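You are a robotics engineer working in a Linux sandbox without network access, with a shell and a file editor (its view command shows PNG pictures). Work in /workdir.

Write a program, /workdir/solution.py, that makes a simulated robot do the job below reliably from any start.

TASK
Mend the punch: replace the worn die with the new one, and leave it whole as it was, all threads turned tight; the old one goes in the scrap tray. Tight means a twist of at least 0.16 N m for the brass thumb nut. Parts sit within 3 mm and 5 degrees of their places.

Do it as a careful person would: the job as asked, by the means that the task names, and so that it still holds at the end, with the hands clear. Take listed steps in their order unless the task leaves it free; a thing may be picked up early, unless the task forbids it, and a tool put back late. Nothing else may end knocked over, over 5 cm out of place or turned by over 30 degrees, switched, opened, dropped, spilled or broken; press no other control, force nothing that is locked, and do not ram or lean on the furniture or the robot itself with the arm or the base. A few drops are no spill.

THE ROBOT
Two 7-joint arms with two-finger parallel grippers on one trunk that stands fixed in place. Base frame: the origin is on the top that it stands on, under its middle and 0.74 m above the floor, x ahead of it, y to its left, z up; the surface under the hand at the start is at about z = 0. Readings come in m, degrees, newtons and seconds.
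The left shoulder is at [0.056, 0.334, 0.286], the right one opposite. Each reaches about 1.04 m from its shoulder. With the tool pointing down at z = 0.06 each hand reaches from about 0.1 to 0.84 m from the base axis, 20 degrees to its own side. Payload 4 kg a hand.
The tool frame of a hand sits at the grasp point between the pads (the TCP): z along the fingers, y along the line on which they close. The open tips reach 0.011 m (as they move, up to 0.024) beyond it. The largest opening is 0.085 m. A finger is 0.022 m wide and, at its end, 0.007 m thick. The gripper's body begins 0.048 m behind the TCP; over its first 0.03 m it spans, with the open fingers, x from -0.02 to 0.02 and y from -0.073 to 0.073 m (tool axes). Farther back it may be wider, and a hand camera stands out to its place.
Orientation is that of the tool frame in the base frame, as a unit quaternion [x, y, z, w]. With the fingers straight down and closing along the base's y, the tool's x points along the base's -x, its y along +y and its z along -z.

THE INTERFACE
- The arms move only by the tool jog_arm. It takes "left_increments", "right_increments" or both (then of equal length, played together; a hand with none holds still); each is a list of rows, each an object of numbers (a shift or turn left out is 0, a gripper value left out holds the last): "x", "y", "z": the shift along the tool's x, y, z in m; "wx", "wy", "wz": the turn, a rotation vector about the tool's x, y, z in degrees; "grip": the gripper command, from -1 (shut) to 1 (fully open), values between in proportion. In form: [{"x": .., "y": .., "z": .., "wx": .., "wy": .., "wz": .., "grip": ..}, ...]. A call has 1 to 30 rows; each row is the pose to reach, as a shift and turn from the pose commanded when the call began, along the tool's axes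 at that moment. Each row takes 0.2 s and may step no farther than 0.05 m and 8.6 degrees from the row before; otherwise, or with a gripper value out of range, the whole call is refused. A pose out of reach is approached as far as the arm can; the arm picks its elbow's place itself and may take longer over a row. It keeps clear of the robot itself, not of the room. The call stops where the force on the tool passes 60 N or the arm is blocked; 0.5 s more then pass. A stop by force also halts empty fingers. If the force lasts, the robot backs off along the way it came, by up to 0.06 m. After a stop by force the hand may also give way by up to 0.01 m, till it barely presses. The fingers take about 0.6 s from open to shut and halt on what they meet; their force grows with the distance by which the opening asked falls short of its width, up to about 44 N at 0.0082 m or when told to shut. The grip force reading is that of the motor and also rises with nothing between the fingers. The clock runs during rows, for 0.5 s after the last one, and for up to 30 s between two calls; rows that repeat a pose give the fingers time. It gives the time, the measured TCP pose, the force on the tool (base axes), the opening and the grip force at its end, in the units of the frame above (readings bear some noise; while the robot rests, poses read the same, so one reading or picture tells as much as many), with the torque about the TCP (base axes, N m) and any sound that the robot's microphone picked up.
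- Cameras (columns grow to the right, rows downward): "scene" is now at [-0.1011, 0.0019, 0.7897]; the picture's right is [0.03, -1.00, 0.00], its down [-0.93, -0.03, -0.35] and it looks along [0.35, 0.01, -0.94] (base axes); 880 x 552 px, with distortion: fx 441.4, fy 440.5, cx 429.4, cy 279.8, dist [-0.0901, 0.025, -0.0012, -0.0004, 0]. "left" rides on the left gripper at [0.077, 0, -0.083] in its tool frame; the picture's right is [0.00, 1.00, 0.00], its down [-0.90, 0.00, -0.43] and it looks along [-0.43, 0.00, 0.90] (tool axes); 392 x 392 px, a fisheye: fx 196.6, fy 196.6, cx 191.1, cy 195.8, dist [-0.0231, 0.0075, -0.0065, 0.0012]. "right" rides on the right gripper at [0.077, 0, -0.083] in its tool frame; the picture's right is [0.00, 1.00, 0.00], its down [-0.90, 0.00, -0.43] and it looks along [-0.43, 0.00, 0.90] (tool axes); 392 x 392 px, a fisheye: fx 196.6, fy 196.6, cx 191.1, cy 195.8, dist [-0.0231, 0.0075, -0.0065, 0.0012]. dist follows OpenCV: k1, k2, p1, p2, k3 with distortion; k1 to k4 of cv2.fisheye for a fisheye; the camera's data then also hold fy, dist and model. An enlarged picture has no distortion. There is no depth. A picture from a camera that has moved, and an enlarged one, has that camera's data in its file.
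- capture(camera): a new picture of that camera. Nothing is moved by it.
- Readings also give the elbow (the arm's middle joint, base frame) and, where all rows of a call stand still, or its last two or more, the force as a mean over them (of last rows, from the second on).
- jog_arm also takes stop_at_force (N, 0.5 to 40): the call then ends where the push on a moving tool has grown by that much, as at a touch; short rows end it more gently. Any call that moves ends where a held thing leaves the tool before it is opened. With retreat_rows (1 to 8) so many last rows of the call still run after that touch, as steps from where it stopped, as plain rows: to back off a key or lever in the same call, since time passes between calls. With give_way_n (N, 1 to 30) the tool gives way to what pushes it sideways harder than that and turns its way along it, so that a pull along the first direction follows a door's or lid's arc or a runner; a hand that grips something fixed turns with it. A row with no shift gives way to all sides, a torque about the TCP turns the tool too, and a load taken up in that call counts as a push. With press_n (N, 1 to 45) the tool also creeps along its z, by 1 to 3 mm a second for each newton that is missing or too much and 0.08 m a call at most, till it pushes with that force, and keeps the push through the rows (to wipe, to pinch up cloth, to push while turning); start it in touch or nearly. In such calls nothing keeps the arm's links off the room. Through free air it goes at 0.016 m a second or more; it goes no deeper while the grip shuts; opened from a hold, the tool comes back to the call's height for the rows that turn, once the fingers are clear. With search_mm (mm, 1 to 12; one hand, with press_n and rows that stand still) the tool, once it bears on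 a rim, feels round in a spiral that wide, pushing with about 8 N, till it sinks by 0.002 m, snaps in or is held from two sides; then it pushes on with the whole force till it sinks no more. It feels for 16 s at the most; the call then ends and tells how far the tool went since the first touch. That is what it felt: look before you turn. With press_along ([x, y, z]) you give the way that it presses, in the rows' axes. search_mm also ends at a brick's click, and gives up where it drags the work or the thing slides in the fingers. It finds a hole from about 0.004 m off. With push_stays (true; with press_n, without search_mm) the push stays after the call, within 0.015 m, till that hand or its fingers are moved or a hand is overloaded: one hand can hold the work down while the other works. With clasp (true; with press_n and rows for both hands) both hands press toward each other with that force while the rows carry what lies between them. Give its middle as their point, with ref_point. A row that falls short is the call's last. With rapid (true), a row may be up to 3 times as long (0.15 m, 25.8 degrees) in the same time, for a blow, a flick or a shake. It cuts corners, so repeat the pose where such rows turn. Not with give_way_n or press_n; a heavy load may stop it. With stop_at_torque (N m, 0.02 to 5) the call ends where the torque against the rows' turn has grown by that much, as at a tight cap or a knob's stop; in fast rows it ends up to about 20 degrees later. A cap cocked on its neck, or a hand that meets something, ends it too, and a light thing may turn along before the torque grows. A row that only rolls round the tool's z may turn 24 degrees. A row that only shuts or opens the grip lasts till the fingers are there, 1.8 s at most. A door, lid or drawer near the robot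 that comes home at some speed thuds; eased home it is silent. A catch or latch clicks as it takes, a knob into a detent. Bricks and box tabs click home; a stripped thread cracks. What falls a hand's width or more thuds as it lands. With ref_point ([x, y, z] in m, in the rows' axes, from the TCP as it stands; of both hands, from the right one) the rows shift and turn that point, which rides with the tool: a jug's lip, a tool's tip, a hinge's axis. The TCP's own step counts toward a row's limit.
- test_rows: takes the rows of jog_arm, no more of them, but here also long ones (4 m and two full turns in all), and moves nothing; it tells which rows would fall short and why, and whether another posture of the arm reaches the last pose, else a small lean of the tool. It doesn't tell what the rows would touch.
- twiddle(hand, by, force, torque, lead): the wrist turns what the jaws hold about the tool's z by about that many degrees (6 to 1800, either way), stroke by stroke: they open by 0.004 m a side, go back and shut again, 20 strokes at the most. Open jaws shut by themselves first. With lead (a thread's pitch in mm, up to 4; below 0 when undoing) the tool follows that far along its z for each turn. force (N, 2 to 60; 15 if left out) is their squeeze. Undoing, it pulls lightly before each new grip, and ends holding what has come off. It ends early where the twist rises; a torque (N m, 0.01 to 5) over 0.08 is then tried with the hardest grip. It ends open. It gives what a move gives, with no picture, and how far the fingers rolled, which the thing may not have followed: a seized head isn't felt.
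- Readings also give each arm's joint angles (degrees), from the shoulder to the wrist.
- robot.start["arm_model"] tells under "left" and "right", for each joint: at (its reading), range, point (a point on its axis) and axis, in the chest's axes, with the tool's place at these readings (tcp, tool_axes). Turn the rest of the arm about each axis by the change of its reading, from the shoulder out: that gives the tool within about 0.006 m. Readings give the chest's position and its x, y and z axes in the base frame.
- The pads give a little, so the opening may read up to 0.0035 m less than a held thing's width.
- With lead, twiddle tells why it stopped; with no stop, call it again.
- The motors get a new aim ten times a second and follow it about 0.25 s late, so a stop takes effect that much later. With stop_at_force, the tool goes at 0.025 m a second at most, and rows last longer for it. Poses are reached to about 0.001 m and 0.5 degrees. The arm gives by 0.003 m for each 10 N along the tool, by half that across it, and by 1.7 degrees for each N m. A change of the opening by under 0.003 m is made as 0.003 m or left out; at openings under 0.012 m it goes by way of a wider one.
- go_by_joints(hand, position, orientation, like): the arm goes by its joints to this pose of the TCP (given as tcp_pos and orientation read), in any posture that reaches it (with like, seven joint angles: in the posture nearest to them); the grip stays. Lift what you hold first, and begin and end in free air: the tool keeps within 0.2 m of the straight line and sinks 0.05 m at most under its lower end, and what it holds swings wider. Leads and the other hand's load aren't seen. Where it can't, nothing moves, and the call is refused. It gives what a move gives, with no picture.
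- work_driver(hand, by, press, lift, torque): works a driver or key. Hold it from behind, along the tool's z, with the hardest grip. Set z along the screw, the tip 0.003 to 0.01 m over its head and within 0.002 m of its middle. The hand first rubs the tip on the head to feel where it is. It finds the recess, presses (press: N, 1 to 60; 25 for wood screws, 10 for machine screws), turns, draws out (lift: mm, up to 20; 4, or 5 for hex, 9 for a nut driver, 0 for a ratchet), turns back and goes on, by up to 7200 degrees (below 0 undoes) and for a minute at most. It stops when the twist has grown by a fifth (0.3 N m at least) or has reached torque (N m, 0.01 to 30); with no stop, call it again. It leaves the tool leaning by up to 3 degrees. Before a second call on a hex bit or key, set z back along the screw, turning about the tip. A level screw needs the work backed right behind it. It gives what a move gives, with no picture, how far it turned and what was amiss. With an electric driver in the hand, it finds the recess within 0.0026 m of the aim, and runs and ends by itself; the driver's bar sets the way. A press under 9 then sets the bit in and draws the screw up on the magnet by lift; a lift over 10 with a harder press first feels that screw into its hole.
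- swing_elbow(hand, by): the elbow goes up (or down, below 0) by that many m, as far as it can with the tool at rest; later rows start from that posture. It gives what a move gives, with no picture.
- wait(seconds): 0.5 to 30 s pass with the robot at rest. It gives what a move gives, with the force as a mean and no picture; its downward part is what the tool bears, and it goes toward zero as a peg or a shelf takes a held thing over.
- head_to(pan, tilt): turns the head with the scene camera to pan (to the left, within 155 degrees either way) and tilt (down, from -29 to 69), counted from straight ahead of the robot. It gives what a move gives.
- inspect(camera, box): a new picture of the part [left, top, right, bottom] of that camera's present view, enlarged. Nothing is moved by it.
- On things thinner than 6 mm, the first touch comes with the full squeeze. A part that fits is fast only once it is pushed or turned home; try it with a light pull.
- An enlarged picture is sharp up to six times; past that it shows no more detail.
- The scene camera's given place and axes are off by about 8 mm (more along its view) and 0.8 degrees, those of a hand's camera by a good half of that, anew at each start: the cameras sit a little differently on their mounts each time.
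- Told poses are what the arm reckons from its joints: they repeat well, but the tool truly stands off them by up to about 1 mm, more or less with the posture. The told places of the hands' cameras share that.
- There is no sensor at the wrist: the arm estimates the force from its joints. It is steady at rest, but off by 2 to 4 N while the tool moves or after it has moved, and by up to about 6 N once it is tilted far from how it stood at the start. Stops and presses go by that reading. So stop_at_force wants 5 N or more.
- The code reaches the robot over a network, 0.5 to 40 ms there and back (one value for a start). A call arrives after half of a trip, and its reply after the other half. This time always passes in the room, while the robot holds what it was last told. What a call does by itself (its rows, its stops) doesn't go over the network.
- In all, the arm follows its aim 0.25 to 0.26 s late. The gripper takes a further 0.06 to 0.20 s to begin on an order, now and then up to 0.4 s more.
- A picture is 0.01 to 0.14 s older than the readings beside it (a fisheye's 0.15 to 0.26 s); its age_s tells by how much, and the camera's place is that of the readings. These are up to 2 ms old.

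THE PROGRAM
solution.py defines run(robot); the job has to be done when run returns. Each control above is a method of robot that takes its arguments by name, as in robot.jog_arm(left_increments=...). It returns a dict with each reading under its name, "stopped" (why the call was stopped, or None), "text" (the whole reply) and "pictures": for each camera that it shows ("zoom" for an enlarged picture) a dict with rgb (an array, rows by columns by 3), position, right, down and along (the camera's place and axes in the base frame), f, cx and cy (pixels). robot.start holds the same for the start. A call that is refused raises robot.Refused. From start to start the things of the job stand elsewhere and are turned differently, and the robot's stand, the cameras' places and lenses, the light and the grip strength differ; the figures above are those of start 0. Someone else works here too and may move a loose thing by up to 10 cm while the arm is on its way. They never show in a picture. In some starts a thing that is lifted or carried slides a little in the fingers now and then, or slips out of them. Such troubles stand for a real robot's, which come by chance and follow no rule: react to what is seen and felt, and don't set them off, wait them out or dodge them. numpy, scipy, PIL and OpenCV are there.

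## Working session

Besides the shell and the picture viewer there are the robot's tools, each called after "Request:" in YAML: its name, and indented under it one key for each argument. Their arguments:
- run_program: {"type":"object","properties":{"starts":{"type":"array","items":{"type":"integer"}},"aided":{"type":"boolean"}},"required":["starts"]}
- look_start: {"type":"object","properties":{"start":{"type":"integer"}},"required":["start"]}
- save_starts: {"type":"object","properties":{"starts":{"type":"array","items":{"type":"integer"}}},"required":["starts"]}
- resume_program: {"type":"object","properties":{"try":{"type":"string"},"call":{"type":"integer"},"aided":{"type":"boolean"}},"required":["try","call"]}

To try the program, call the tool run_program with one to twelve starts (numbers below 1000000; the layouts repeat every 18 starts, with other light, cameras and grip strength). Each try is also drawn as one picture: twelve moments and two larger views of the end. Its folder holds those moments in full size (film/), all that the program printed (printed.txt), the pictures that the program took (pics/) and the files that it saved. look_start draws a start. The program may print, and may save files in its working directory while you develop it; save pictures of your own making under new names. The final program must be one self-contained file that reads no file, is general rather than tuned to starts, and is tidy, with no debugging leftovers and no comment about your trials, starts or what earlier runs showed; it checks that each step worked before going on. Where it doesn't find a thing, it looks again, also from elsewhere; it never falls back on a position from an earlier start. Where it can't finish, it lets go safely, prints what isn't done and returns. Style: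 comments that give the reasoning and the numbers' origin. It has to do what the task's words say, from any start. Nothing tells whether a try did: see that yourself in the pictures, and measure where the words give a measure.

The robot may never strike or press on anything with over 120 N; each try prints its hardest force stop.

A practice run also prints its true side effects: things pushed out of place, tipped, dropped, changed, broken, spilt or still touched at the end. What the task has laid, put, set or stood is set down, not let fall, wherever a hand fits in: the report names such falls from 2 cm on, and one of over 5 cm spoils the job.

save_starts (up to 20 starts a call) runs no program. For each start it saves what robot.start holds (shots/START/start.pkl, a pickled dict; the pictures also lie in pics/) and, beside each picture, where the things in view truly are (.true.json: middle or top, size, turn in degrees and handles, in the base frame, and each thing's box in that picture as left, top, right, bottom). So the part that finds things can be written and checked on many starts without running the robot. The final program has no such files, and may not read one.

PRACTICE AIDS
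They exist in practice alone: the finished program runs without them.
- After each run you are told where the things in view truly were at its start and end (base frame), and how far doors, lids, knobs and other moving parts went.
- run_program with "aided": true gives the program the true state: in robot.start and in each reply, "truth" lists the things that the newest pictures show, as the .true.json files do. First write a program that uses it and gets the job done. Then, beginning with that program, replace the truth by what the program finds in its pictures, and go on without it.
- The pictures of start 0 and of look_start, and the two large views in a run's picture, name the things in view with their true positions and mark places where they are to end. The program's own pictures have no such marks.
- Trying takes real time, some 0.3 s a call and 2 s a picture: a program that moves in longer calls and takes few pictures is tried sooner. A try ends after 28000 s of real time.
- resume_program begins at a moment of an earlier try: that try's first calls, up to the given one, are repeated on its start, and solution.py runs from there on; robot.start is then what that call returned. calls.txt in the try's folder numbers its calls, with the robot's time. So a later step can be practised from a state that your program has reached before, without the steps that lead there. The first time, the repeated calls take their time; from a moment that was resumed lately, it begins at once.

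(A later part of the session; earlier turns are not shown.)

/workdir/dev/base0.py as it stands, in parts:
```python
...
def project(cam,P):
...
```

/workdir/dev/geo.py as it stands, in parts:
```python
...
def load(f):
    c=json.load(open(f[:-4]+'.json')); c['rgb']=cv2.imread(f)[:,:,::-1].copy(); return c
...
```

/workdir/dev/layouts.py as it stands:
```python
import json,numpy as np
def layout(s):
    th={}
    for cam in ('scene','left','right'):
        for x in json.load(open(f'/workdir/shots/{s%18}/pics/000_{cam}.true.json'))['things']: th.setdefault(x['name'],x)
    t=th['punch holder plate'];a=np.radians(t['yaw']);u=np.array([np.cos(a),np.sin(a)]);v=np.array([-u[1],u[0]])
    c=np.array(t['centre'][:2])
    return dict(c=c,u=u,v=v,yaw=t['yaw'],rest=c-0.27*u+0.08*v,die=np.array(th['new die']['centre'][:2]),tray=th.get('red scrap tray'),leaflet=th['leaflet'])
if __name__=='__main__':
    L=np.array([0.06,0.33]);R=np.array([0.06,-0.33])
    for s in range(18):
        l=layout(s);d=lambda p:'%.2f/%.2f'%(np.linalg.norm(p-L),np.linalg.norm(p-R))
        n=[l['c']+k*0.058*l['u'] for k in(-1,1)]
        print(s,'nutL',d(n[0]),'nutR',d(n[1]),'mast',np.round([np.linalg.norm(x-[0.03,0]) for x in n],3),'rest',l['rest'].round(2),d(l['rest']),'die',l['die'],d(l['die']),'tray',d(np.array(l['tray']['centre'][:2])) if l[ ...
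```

View /tmp/l.png

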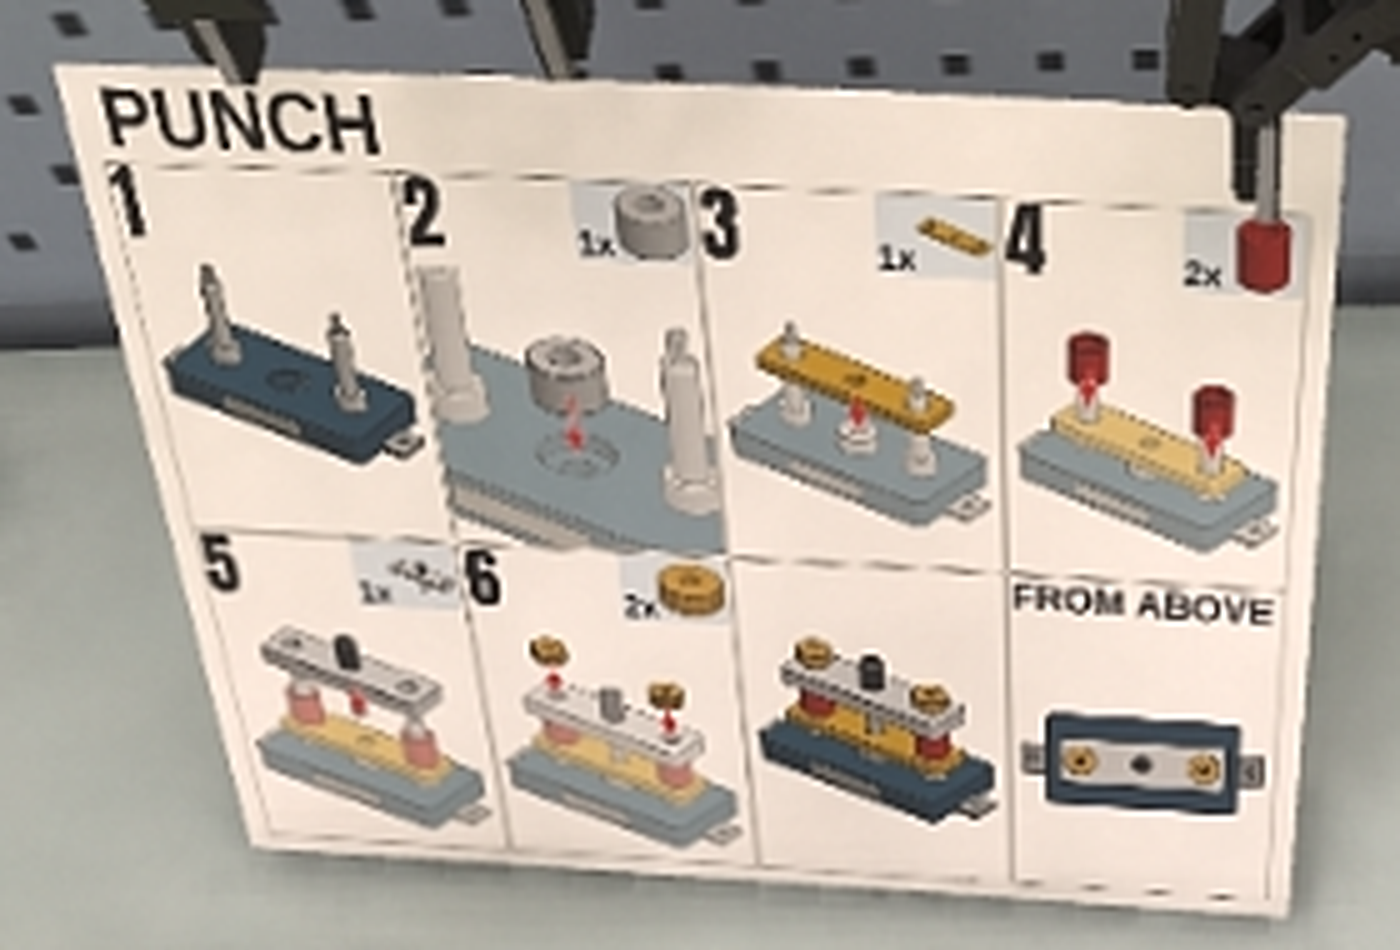

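```bash
cd /workdir && python3 - <<'E'
import pickle,numpy as np
s=pickle.load(open('shots/0/start.pkl','rb'))
print([k for k in s])
m=s['arm_model']; print(type(m), list(m))
import json
print(json.dumps(m['right'])[:1500])
print({k:(v if k!='rgb' else v.shape) for k,v in s['pictures']['right'].items()})
print({k:(v if k!='rgb' else v.shape) for k,v in s['pictures']['scene'].items()})
for i in range(18):
    s=pickle.load(open(f'shots/{i}/start.pkl','rb'))
    print(i,s['left_tcp_pos'],s['right_tcp_pos'],s['head pan, tilt'],s['left_joint angles'][6],s['right_joint angles'][6],s['chest position'])
E
cat runs/012_start12/printed.txt | cut -c1-400 | head -30
```

```text
['stopped', 'text', 'time_s', 'left_tcp_pos', 'left_orientation', 'left_force', 'left_torque', 'left_gripper_width', 'left_gripper_force', 'left_joint angles', 'left_elbow', 'right_tcp_pos', 'right_orientation', 'right_force', 'right_torque', 'right_gripper_width', 'right_gripper_force', 'right_joint angles', 'right_elbow', 'chest position', 'chest axes', 'head pan, tilt', 'pictures', 'arm_model']
<class 'dict'> ['left', 'right']
{"at": [32.5, 15.49, -11.23, 88.36, 3.07, 76.47, 135.95], "range": [[-175.0, 175.0], [-126.0, 126.0], [-175.0, 175.0], [2.0, 145.0], [-175.0, 175.0], [-117.0, 117.0], [-175.0, 175.0]], "point": [[0.06, -0.33, -0.1283], [0.0629, -0.3345, 0.0], [0.1137, -0.3097, 0.2028], [0.1567, -0.2749, 0.4058], [0.298, -0.1294, 0.3574], [0.3719, -0.0577, 0.3325], [0.3717, -0.0576, 0.1651]], "axis": [[0.0, 0.0, 1.0], [-0.5372, 0.8434, 0.0], [-0.2252, -0.1435, -0.9637], [-0.6852, 0.7265, 0.052], [-0.6988, -0.6759, 0.2343], [-0.6952, 0.7188, -0.0001], [0.0002, 0.0003, 1.0]], "slides": [false, false, false, false, false, false, false], "tcp": [0.3717, -0.0576, 0.023], "tool_axes": [[-1.0, 0.0, 0.0002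], [0.0, 1.0, -0.0003], [-0.0002, -0.0003, -1.0]]}
{'position': array([ 0.2947, -0.0564,  0.3926]), 'right': array([ 0.e+00,  1.e+00, -8.e-04]), 'down': array([9.032e-01, 3.000e-04, 4.293e-01]), 'along': array([ 4.293e-01, -7.000e-04, -9.032e-01]), 'f': 196.6, 'cx': 191.1, 'cy': 195.8, 'fy': 196.6, 'dist': array([-0.0231,  0.0075, -0.0065,  0.0012]), 'model': 'fisheye', 'age_s': 0.229, 'rgb': (392, 392, 3)}
{'position': array([-0.1011,  0.0019,  0.7897]), 'right': array([ 0.0322, -0.9995,  0.    ]), 'down': array([-0.9346, -0.0301, -0.3545]), 'along': array([ 0.3543,  0.0114, -0.9351]), 'f': 441.4, 'cx': 429.4, 'cy': 279.8, 'fy': 440.5, 'dist': array([-0.0901,  0.025 , -0.0012, -0.0004,  0.    ]), 'model': 'radial', 'age_s': 0.105, 'rgb': (552, 880, 3)}
0 [0.3967, 0.2339, 0.3374] [0.3716, -0.0576, 0.3089] [1.8, 69.2] 132.0 136.0 [0.0, -0.0004, 0.2858]
1 [0.5361, -0.0907, 0.2788] [0.3791, -0.4933, 0.3917] [-32.3, 61.3] 137.3 -149.3 [0.0, -0.0, 0.2862]
2 [0.3792, 0.2604, 0.3223] [0.4531, -0.0815, 0.3697] [-31.4, 68.8] 115.0 142.0 [0.0001, -0.0001, 0.2855]
3 [0.4533, -0.0768, 0.3416] [0.3918, -0.542, 0.3331] [-45.1, 61.8] 137.2 -141.1 [-0.0, 0.0001, 0.286]
4 [0.4532, 0.4877, 0.3805] [0.3759, -0.0183, 0.3098] [-1.3, 60.5] -141.6 134.8 [0.0, -0.0001, 0.2859]
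5 [0.454, -0.0747, 0.3934] [0.4589, -0.5471, 0.3022] [-50.2, 62.3] 138.1 -139.7 [-0.0, 0.0001, 0.2858]
6 [0.4642, 0.4397, 0.3408] [0.3761, 0.0036, 0.337] [23.4, 68.8] -148.3 134.1 [-0.0, 0.0001, 0.2859]
7 [0.4243, 0.4408, 0.3617] [0.375, -0.033, 0.3458] [-17.6, 65.1] -149.3 136.6 [-0.0, 0.0001, 0.2859]
8 [0.4315, 0.3297, 0.3868] [0.3734, -0.0501, 0.3147] [-0.2, 66.6] 134.4 135.7 [-0.0001, 0.0001, 0.2859]
9 [0.3923, 0.2405, 0.3578] [0.4435, -0.1213, 0.3006] [-7.1, 61.9] 120.3 141.8 [-0.0, 0.0, 0.2858]
10 [0.4595, 0.4259, 0.3837] [0.3765, 0.0064, 0.2784] [-7.8, 65.8] -153.2 132.7 [0.0002, -0.0001, 0.2856]
11 [0.5005, 0.4485, 0.3075] [0.3767, 0.0026, 0.3147] [23.0, 68.8] -144.1 133.8 [-0.0001, -0.0001, 0.2857]
12 [0.4357, 0.3261, 0.322] [0.3755, -0.0096, 0.3251] [10.9, 68.8] 133.9 134.9 [0.0, 0.0001, 0.2857]
13 [0.4514, 0.4351, 0.3137] [0.4562, -0.053, 0.3714] [-20.1, 68.8] -144.7 141.2 [-0.0, 0.0, 0.2858]
14 [0.4651, 0.5321, 0.3402] [0.3696, 0.0691, 0.3574] [10.0, 68.4] -140.9 137.7 [0.0001, -0.0001, 0.2859]
15 [0.4554, -0.0589, 0.3945] [0.3715, -0.5494, 0.4082] [-51.4, 63.0] 136.4 -139.1 [-0.0001, -0.0, 0.2857]
16 [0.4151, 0.4888, 0.3215] [0.3764, -0.0, 0.2782] [3.6, 67.0] -148.4 133.2 [-0.0, -0.0001, 0.2856]
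17 [0.5434, -0.0166, 0.3047] [0.3512, -0.4911, 0.3519] [-47.1, 67.5] 141.8 -149.3 [0.0, -0.0001, 0.2857]
```

Request:
save_starts:
  starts: [18,19,20,21,22,23,24,25,26,27,28,29,30,31,32,33,34,35]

```text
shots/18: start.pkl, pics/000_scene.true.json, pics/000_right.true.json, pics/000_left.true.json
shots/19: start.pkl, pics/000_scene.true.json, pics/000_right.true.json, pics/000_left.true.json
shots/20: start.pkl, pics/000_scene.true.json, pics/000_right.true.json, pics/000_left.true.json
shots/21: start.pkl, pics/000_scene.true.json, pics/000_right.true.json, pics/000_left.true.json
shots/22: start.pkl, pics/000_scene.true.json, pics/000_right.true.json, pics/000_left.true.json
shots/23: start.pkl, pics/000_scene.true.json, pics/000_right.true.json, pics/000_left.true.json
shots/24: start.pkl, pics/000_scene.true.json, pics/000_right.true.json, pics/000_left.true.json
shots/25: start.pkl, pics/000_scene.true.json, pics/000_right.true.json, pics/000_left.true.json
shots/26: start.pkl, pics/000_scene.true.json, pics/000_right.true.json, pics/000_left.true.json
shots/27: start.pkl, pics/000_scene.true.json, pics/000_right.true.json, pics/000_left.true.json
shots/28: start.pkl, pics/000_scene.true.json, pics/000_right.true.json, pics/000_left.true.json
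shots/29: start.pkl, pics/000_scene.true.json, pics/000_right.true.json, pics/000_left.true.json
shots/30: start.pkl, pics/000_scene.true.json, pics/000_right.true.json, pics/000_left.true.json
shots/31: start.pkl, pics/000_scene.true.json, pics/000_right.true.json, pics/000_left.true.json
shots/32: start.pkl, pics/000_scene.true.json, pics/000_right.true.json, pics/000_left.true.json
shots/33: start.pkl, pics/000_scene.true.json, pics/000_right.true.json, pics/000_left.true.json
shots/34: start.pkl, pics/000_scene.true.json, pics/000_right.true.json, pics/000_left.true.json
shots/35: start.pkl, pics/000_scene.true.json, pics/000_right.true.json, pics/000_left.true.json
```

```bash
cd /workdir && mkdir -p src && cat > /tmp/cs.py <<'E'
import sys,pickle,json,numpy as np,cv2
sys.path.insert(0,'dev')
from layouts import layout
from base0 import project
rows={}
tiles=[]
for s in range(36):
    st=pickle.load(open(f'shots/{s}/start.pkl','rb')); l=layout(s)
    th=json.load(open(f'shots/{s}/pics/000_scene.true.json'))['things']
    if s>=18:
        h=[t for t in th if t['name']=='punch holder plate']; d=[t for t in th if t['name']=='new die']
        if h and np.abs(h[0]['centre'][:2]-l['c']).max()>0.002 or d and np.abs(d[0]['centre'][:2]-l['die']).max()>0.002: print('differs',s,h,d)
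    c=st['pictures']['scene']
    U,V=np.meshgrid(np.arange(-0.45,0.45,0.003),np.arange(0.3,-0.24,-0.003))
    P=np.c_[l['c']+U.reshape(-1,1)*l['u']+V.reshape(-1,1)*l['v'],np.zeros(U.size)]
    uv=project(c,P).astype(np.float32).reshape(*U.shape,2)
    o=cv2.remap(c['rgb'],uv[...,0],uv[...,1],cv2.INTER_LINEAR)
    cv2.putText(o,str(s),(2,12),0,0.45,(255,0,255));tiles.append(o)
m=np.vstack([np.hstack(tiles[i:i+6]) for i in range(0,36,6)])
cv2.imwrite('/tmp/m.png',m[:,:,::-1])
E
python3 /tmp/cs.py
```

```text
(no output)
```

View /tmp/m.png

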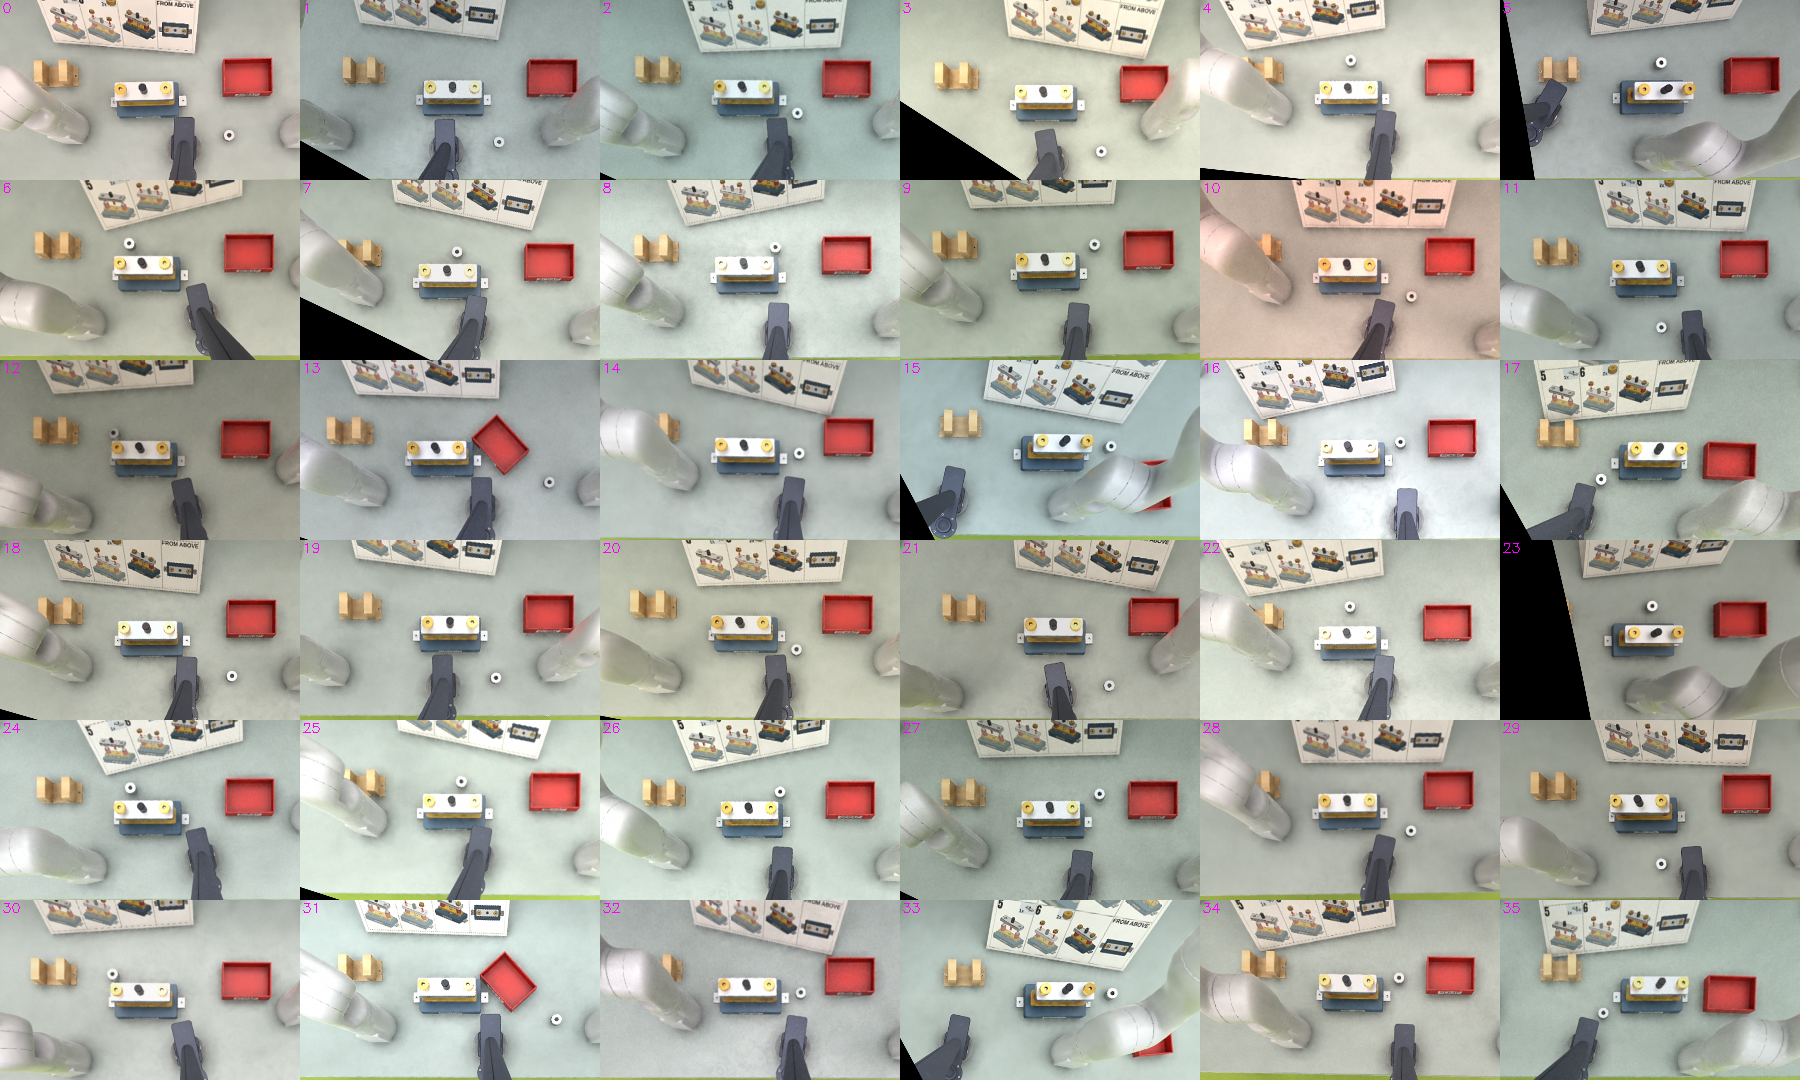

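```bash
cd /workdir && cat > /tmp/cs.py <<'E'
import sys,pickle,json,numpy as np,cv2
sys.path.insert(0,'dev')
from layouts import layout
from base0 import project
tiles=[]
for s in (1,8,10,12,14,15,16,22,25,28,32,5):
    st=pickle.load(open(f'shots/{s}/start.pkl','rb')); l=layout(s)
    c=st['pictures']['scene']
    U,V=np.meshgrid(np.arange(-0.45,0.45,0.002),np.arange(0.5,-0.2,-0.002))
    P=np.c_[l['c']+U.reshape(-1,1)*l['u']+V.reshape(-1,1)*l['v'],np.zeros(U.size)]
    uv=project(c,P).astype(np.float32).reshape(*U.shape,2)
    o=cv2.remap(c['rgb'],uv[...,0],uv[...,1],cv2.INTER_LINEAR).astype(np.float32)
    b=np.median(o[150:][o[150:].sum(2)>0],0); n=cv2.GaussianBlur(o,(0,0),0.7)/b
    r,g,bl=n.transpose(2,0,1); lum=n.mean(2)+1e-3
    out=np.repeat(np.clip(lum*140,0,255)[...,None],3,2)
    sm=cv2.GaussianBlur(np.log(n+0.05),(0,0),1.0)
    gr=np.sqrt((cv2.Sobel(sm,cv2.CV_32F,1,0)**2+cv2.Sobel(sm,cv2.CV_32F,0,1)**2).mean(2))/8
    print(s,b,np.percentile(gr[150:],[25,50,60]).round(4))
    out[gr>0.018]=(0,200,0)
    out[lum<0.55]=0
    out[((bl-r)/(bl+.01)>0.18)&(lum<0.85)]=(0,0,255)
    out[((r-bl)/(r+.01)>0.2)&(g>bl)]=(255,200,0)
    out[(r-np.maximum(g,bl))/(r+.01)>0.45]=(255,0,0)
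    out=out.astype(np.uint8).copy()
    cv2.putText(out,str(s),(2,12),0,0.45,(255,0,255));tiles.append(out)
m=np.vstack([np.hstack(tiles[i:i+4]) for i in range(0,12,4)])
cv2.imwrite('/tmp/m.png',m[:,:,::-1])
E
python3 /tmp/cs.py
```

```text
1 [155. 166. 163.] [0.0033 0.0061 0.0084]
8 [205. 214. 204.] [0.0034 0.0065 0.0092]
10 [198. 175. 160.] [0.0032 0.0063 0.0093]
12 [137. 136. 123.] [0.0031 0.0061 0.0094]
14 [173. 179. 174.] [0.0023 0.0051 0.0081]
15 [168. 186. 185.] [0.0023 0.0065 0.0103]
16 [218. 224. 224.] [0.0025 0.0058 0.0088]
22 [203. 206. 194.] [0.0031 0.006  0.0085]
25 [213. 224. 212.] [0.0019 0.0043 0.0076]
28 [170. 171. 162.] [0.0023 0.0061 0.0099]
32 [182. 185. 182.] [0.0035 0.0064 0.0091]
5 [156. 160. 157.] [0.0027 0.0065 0.0098]
```

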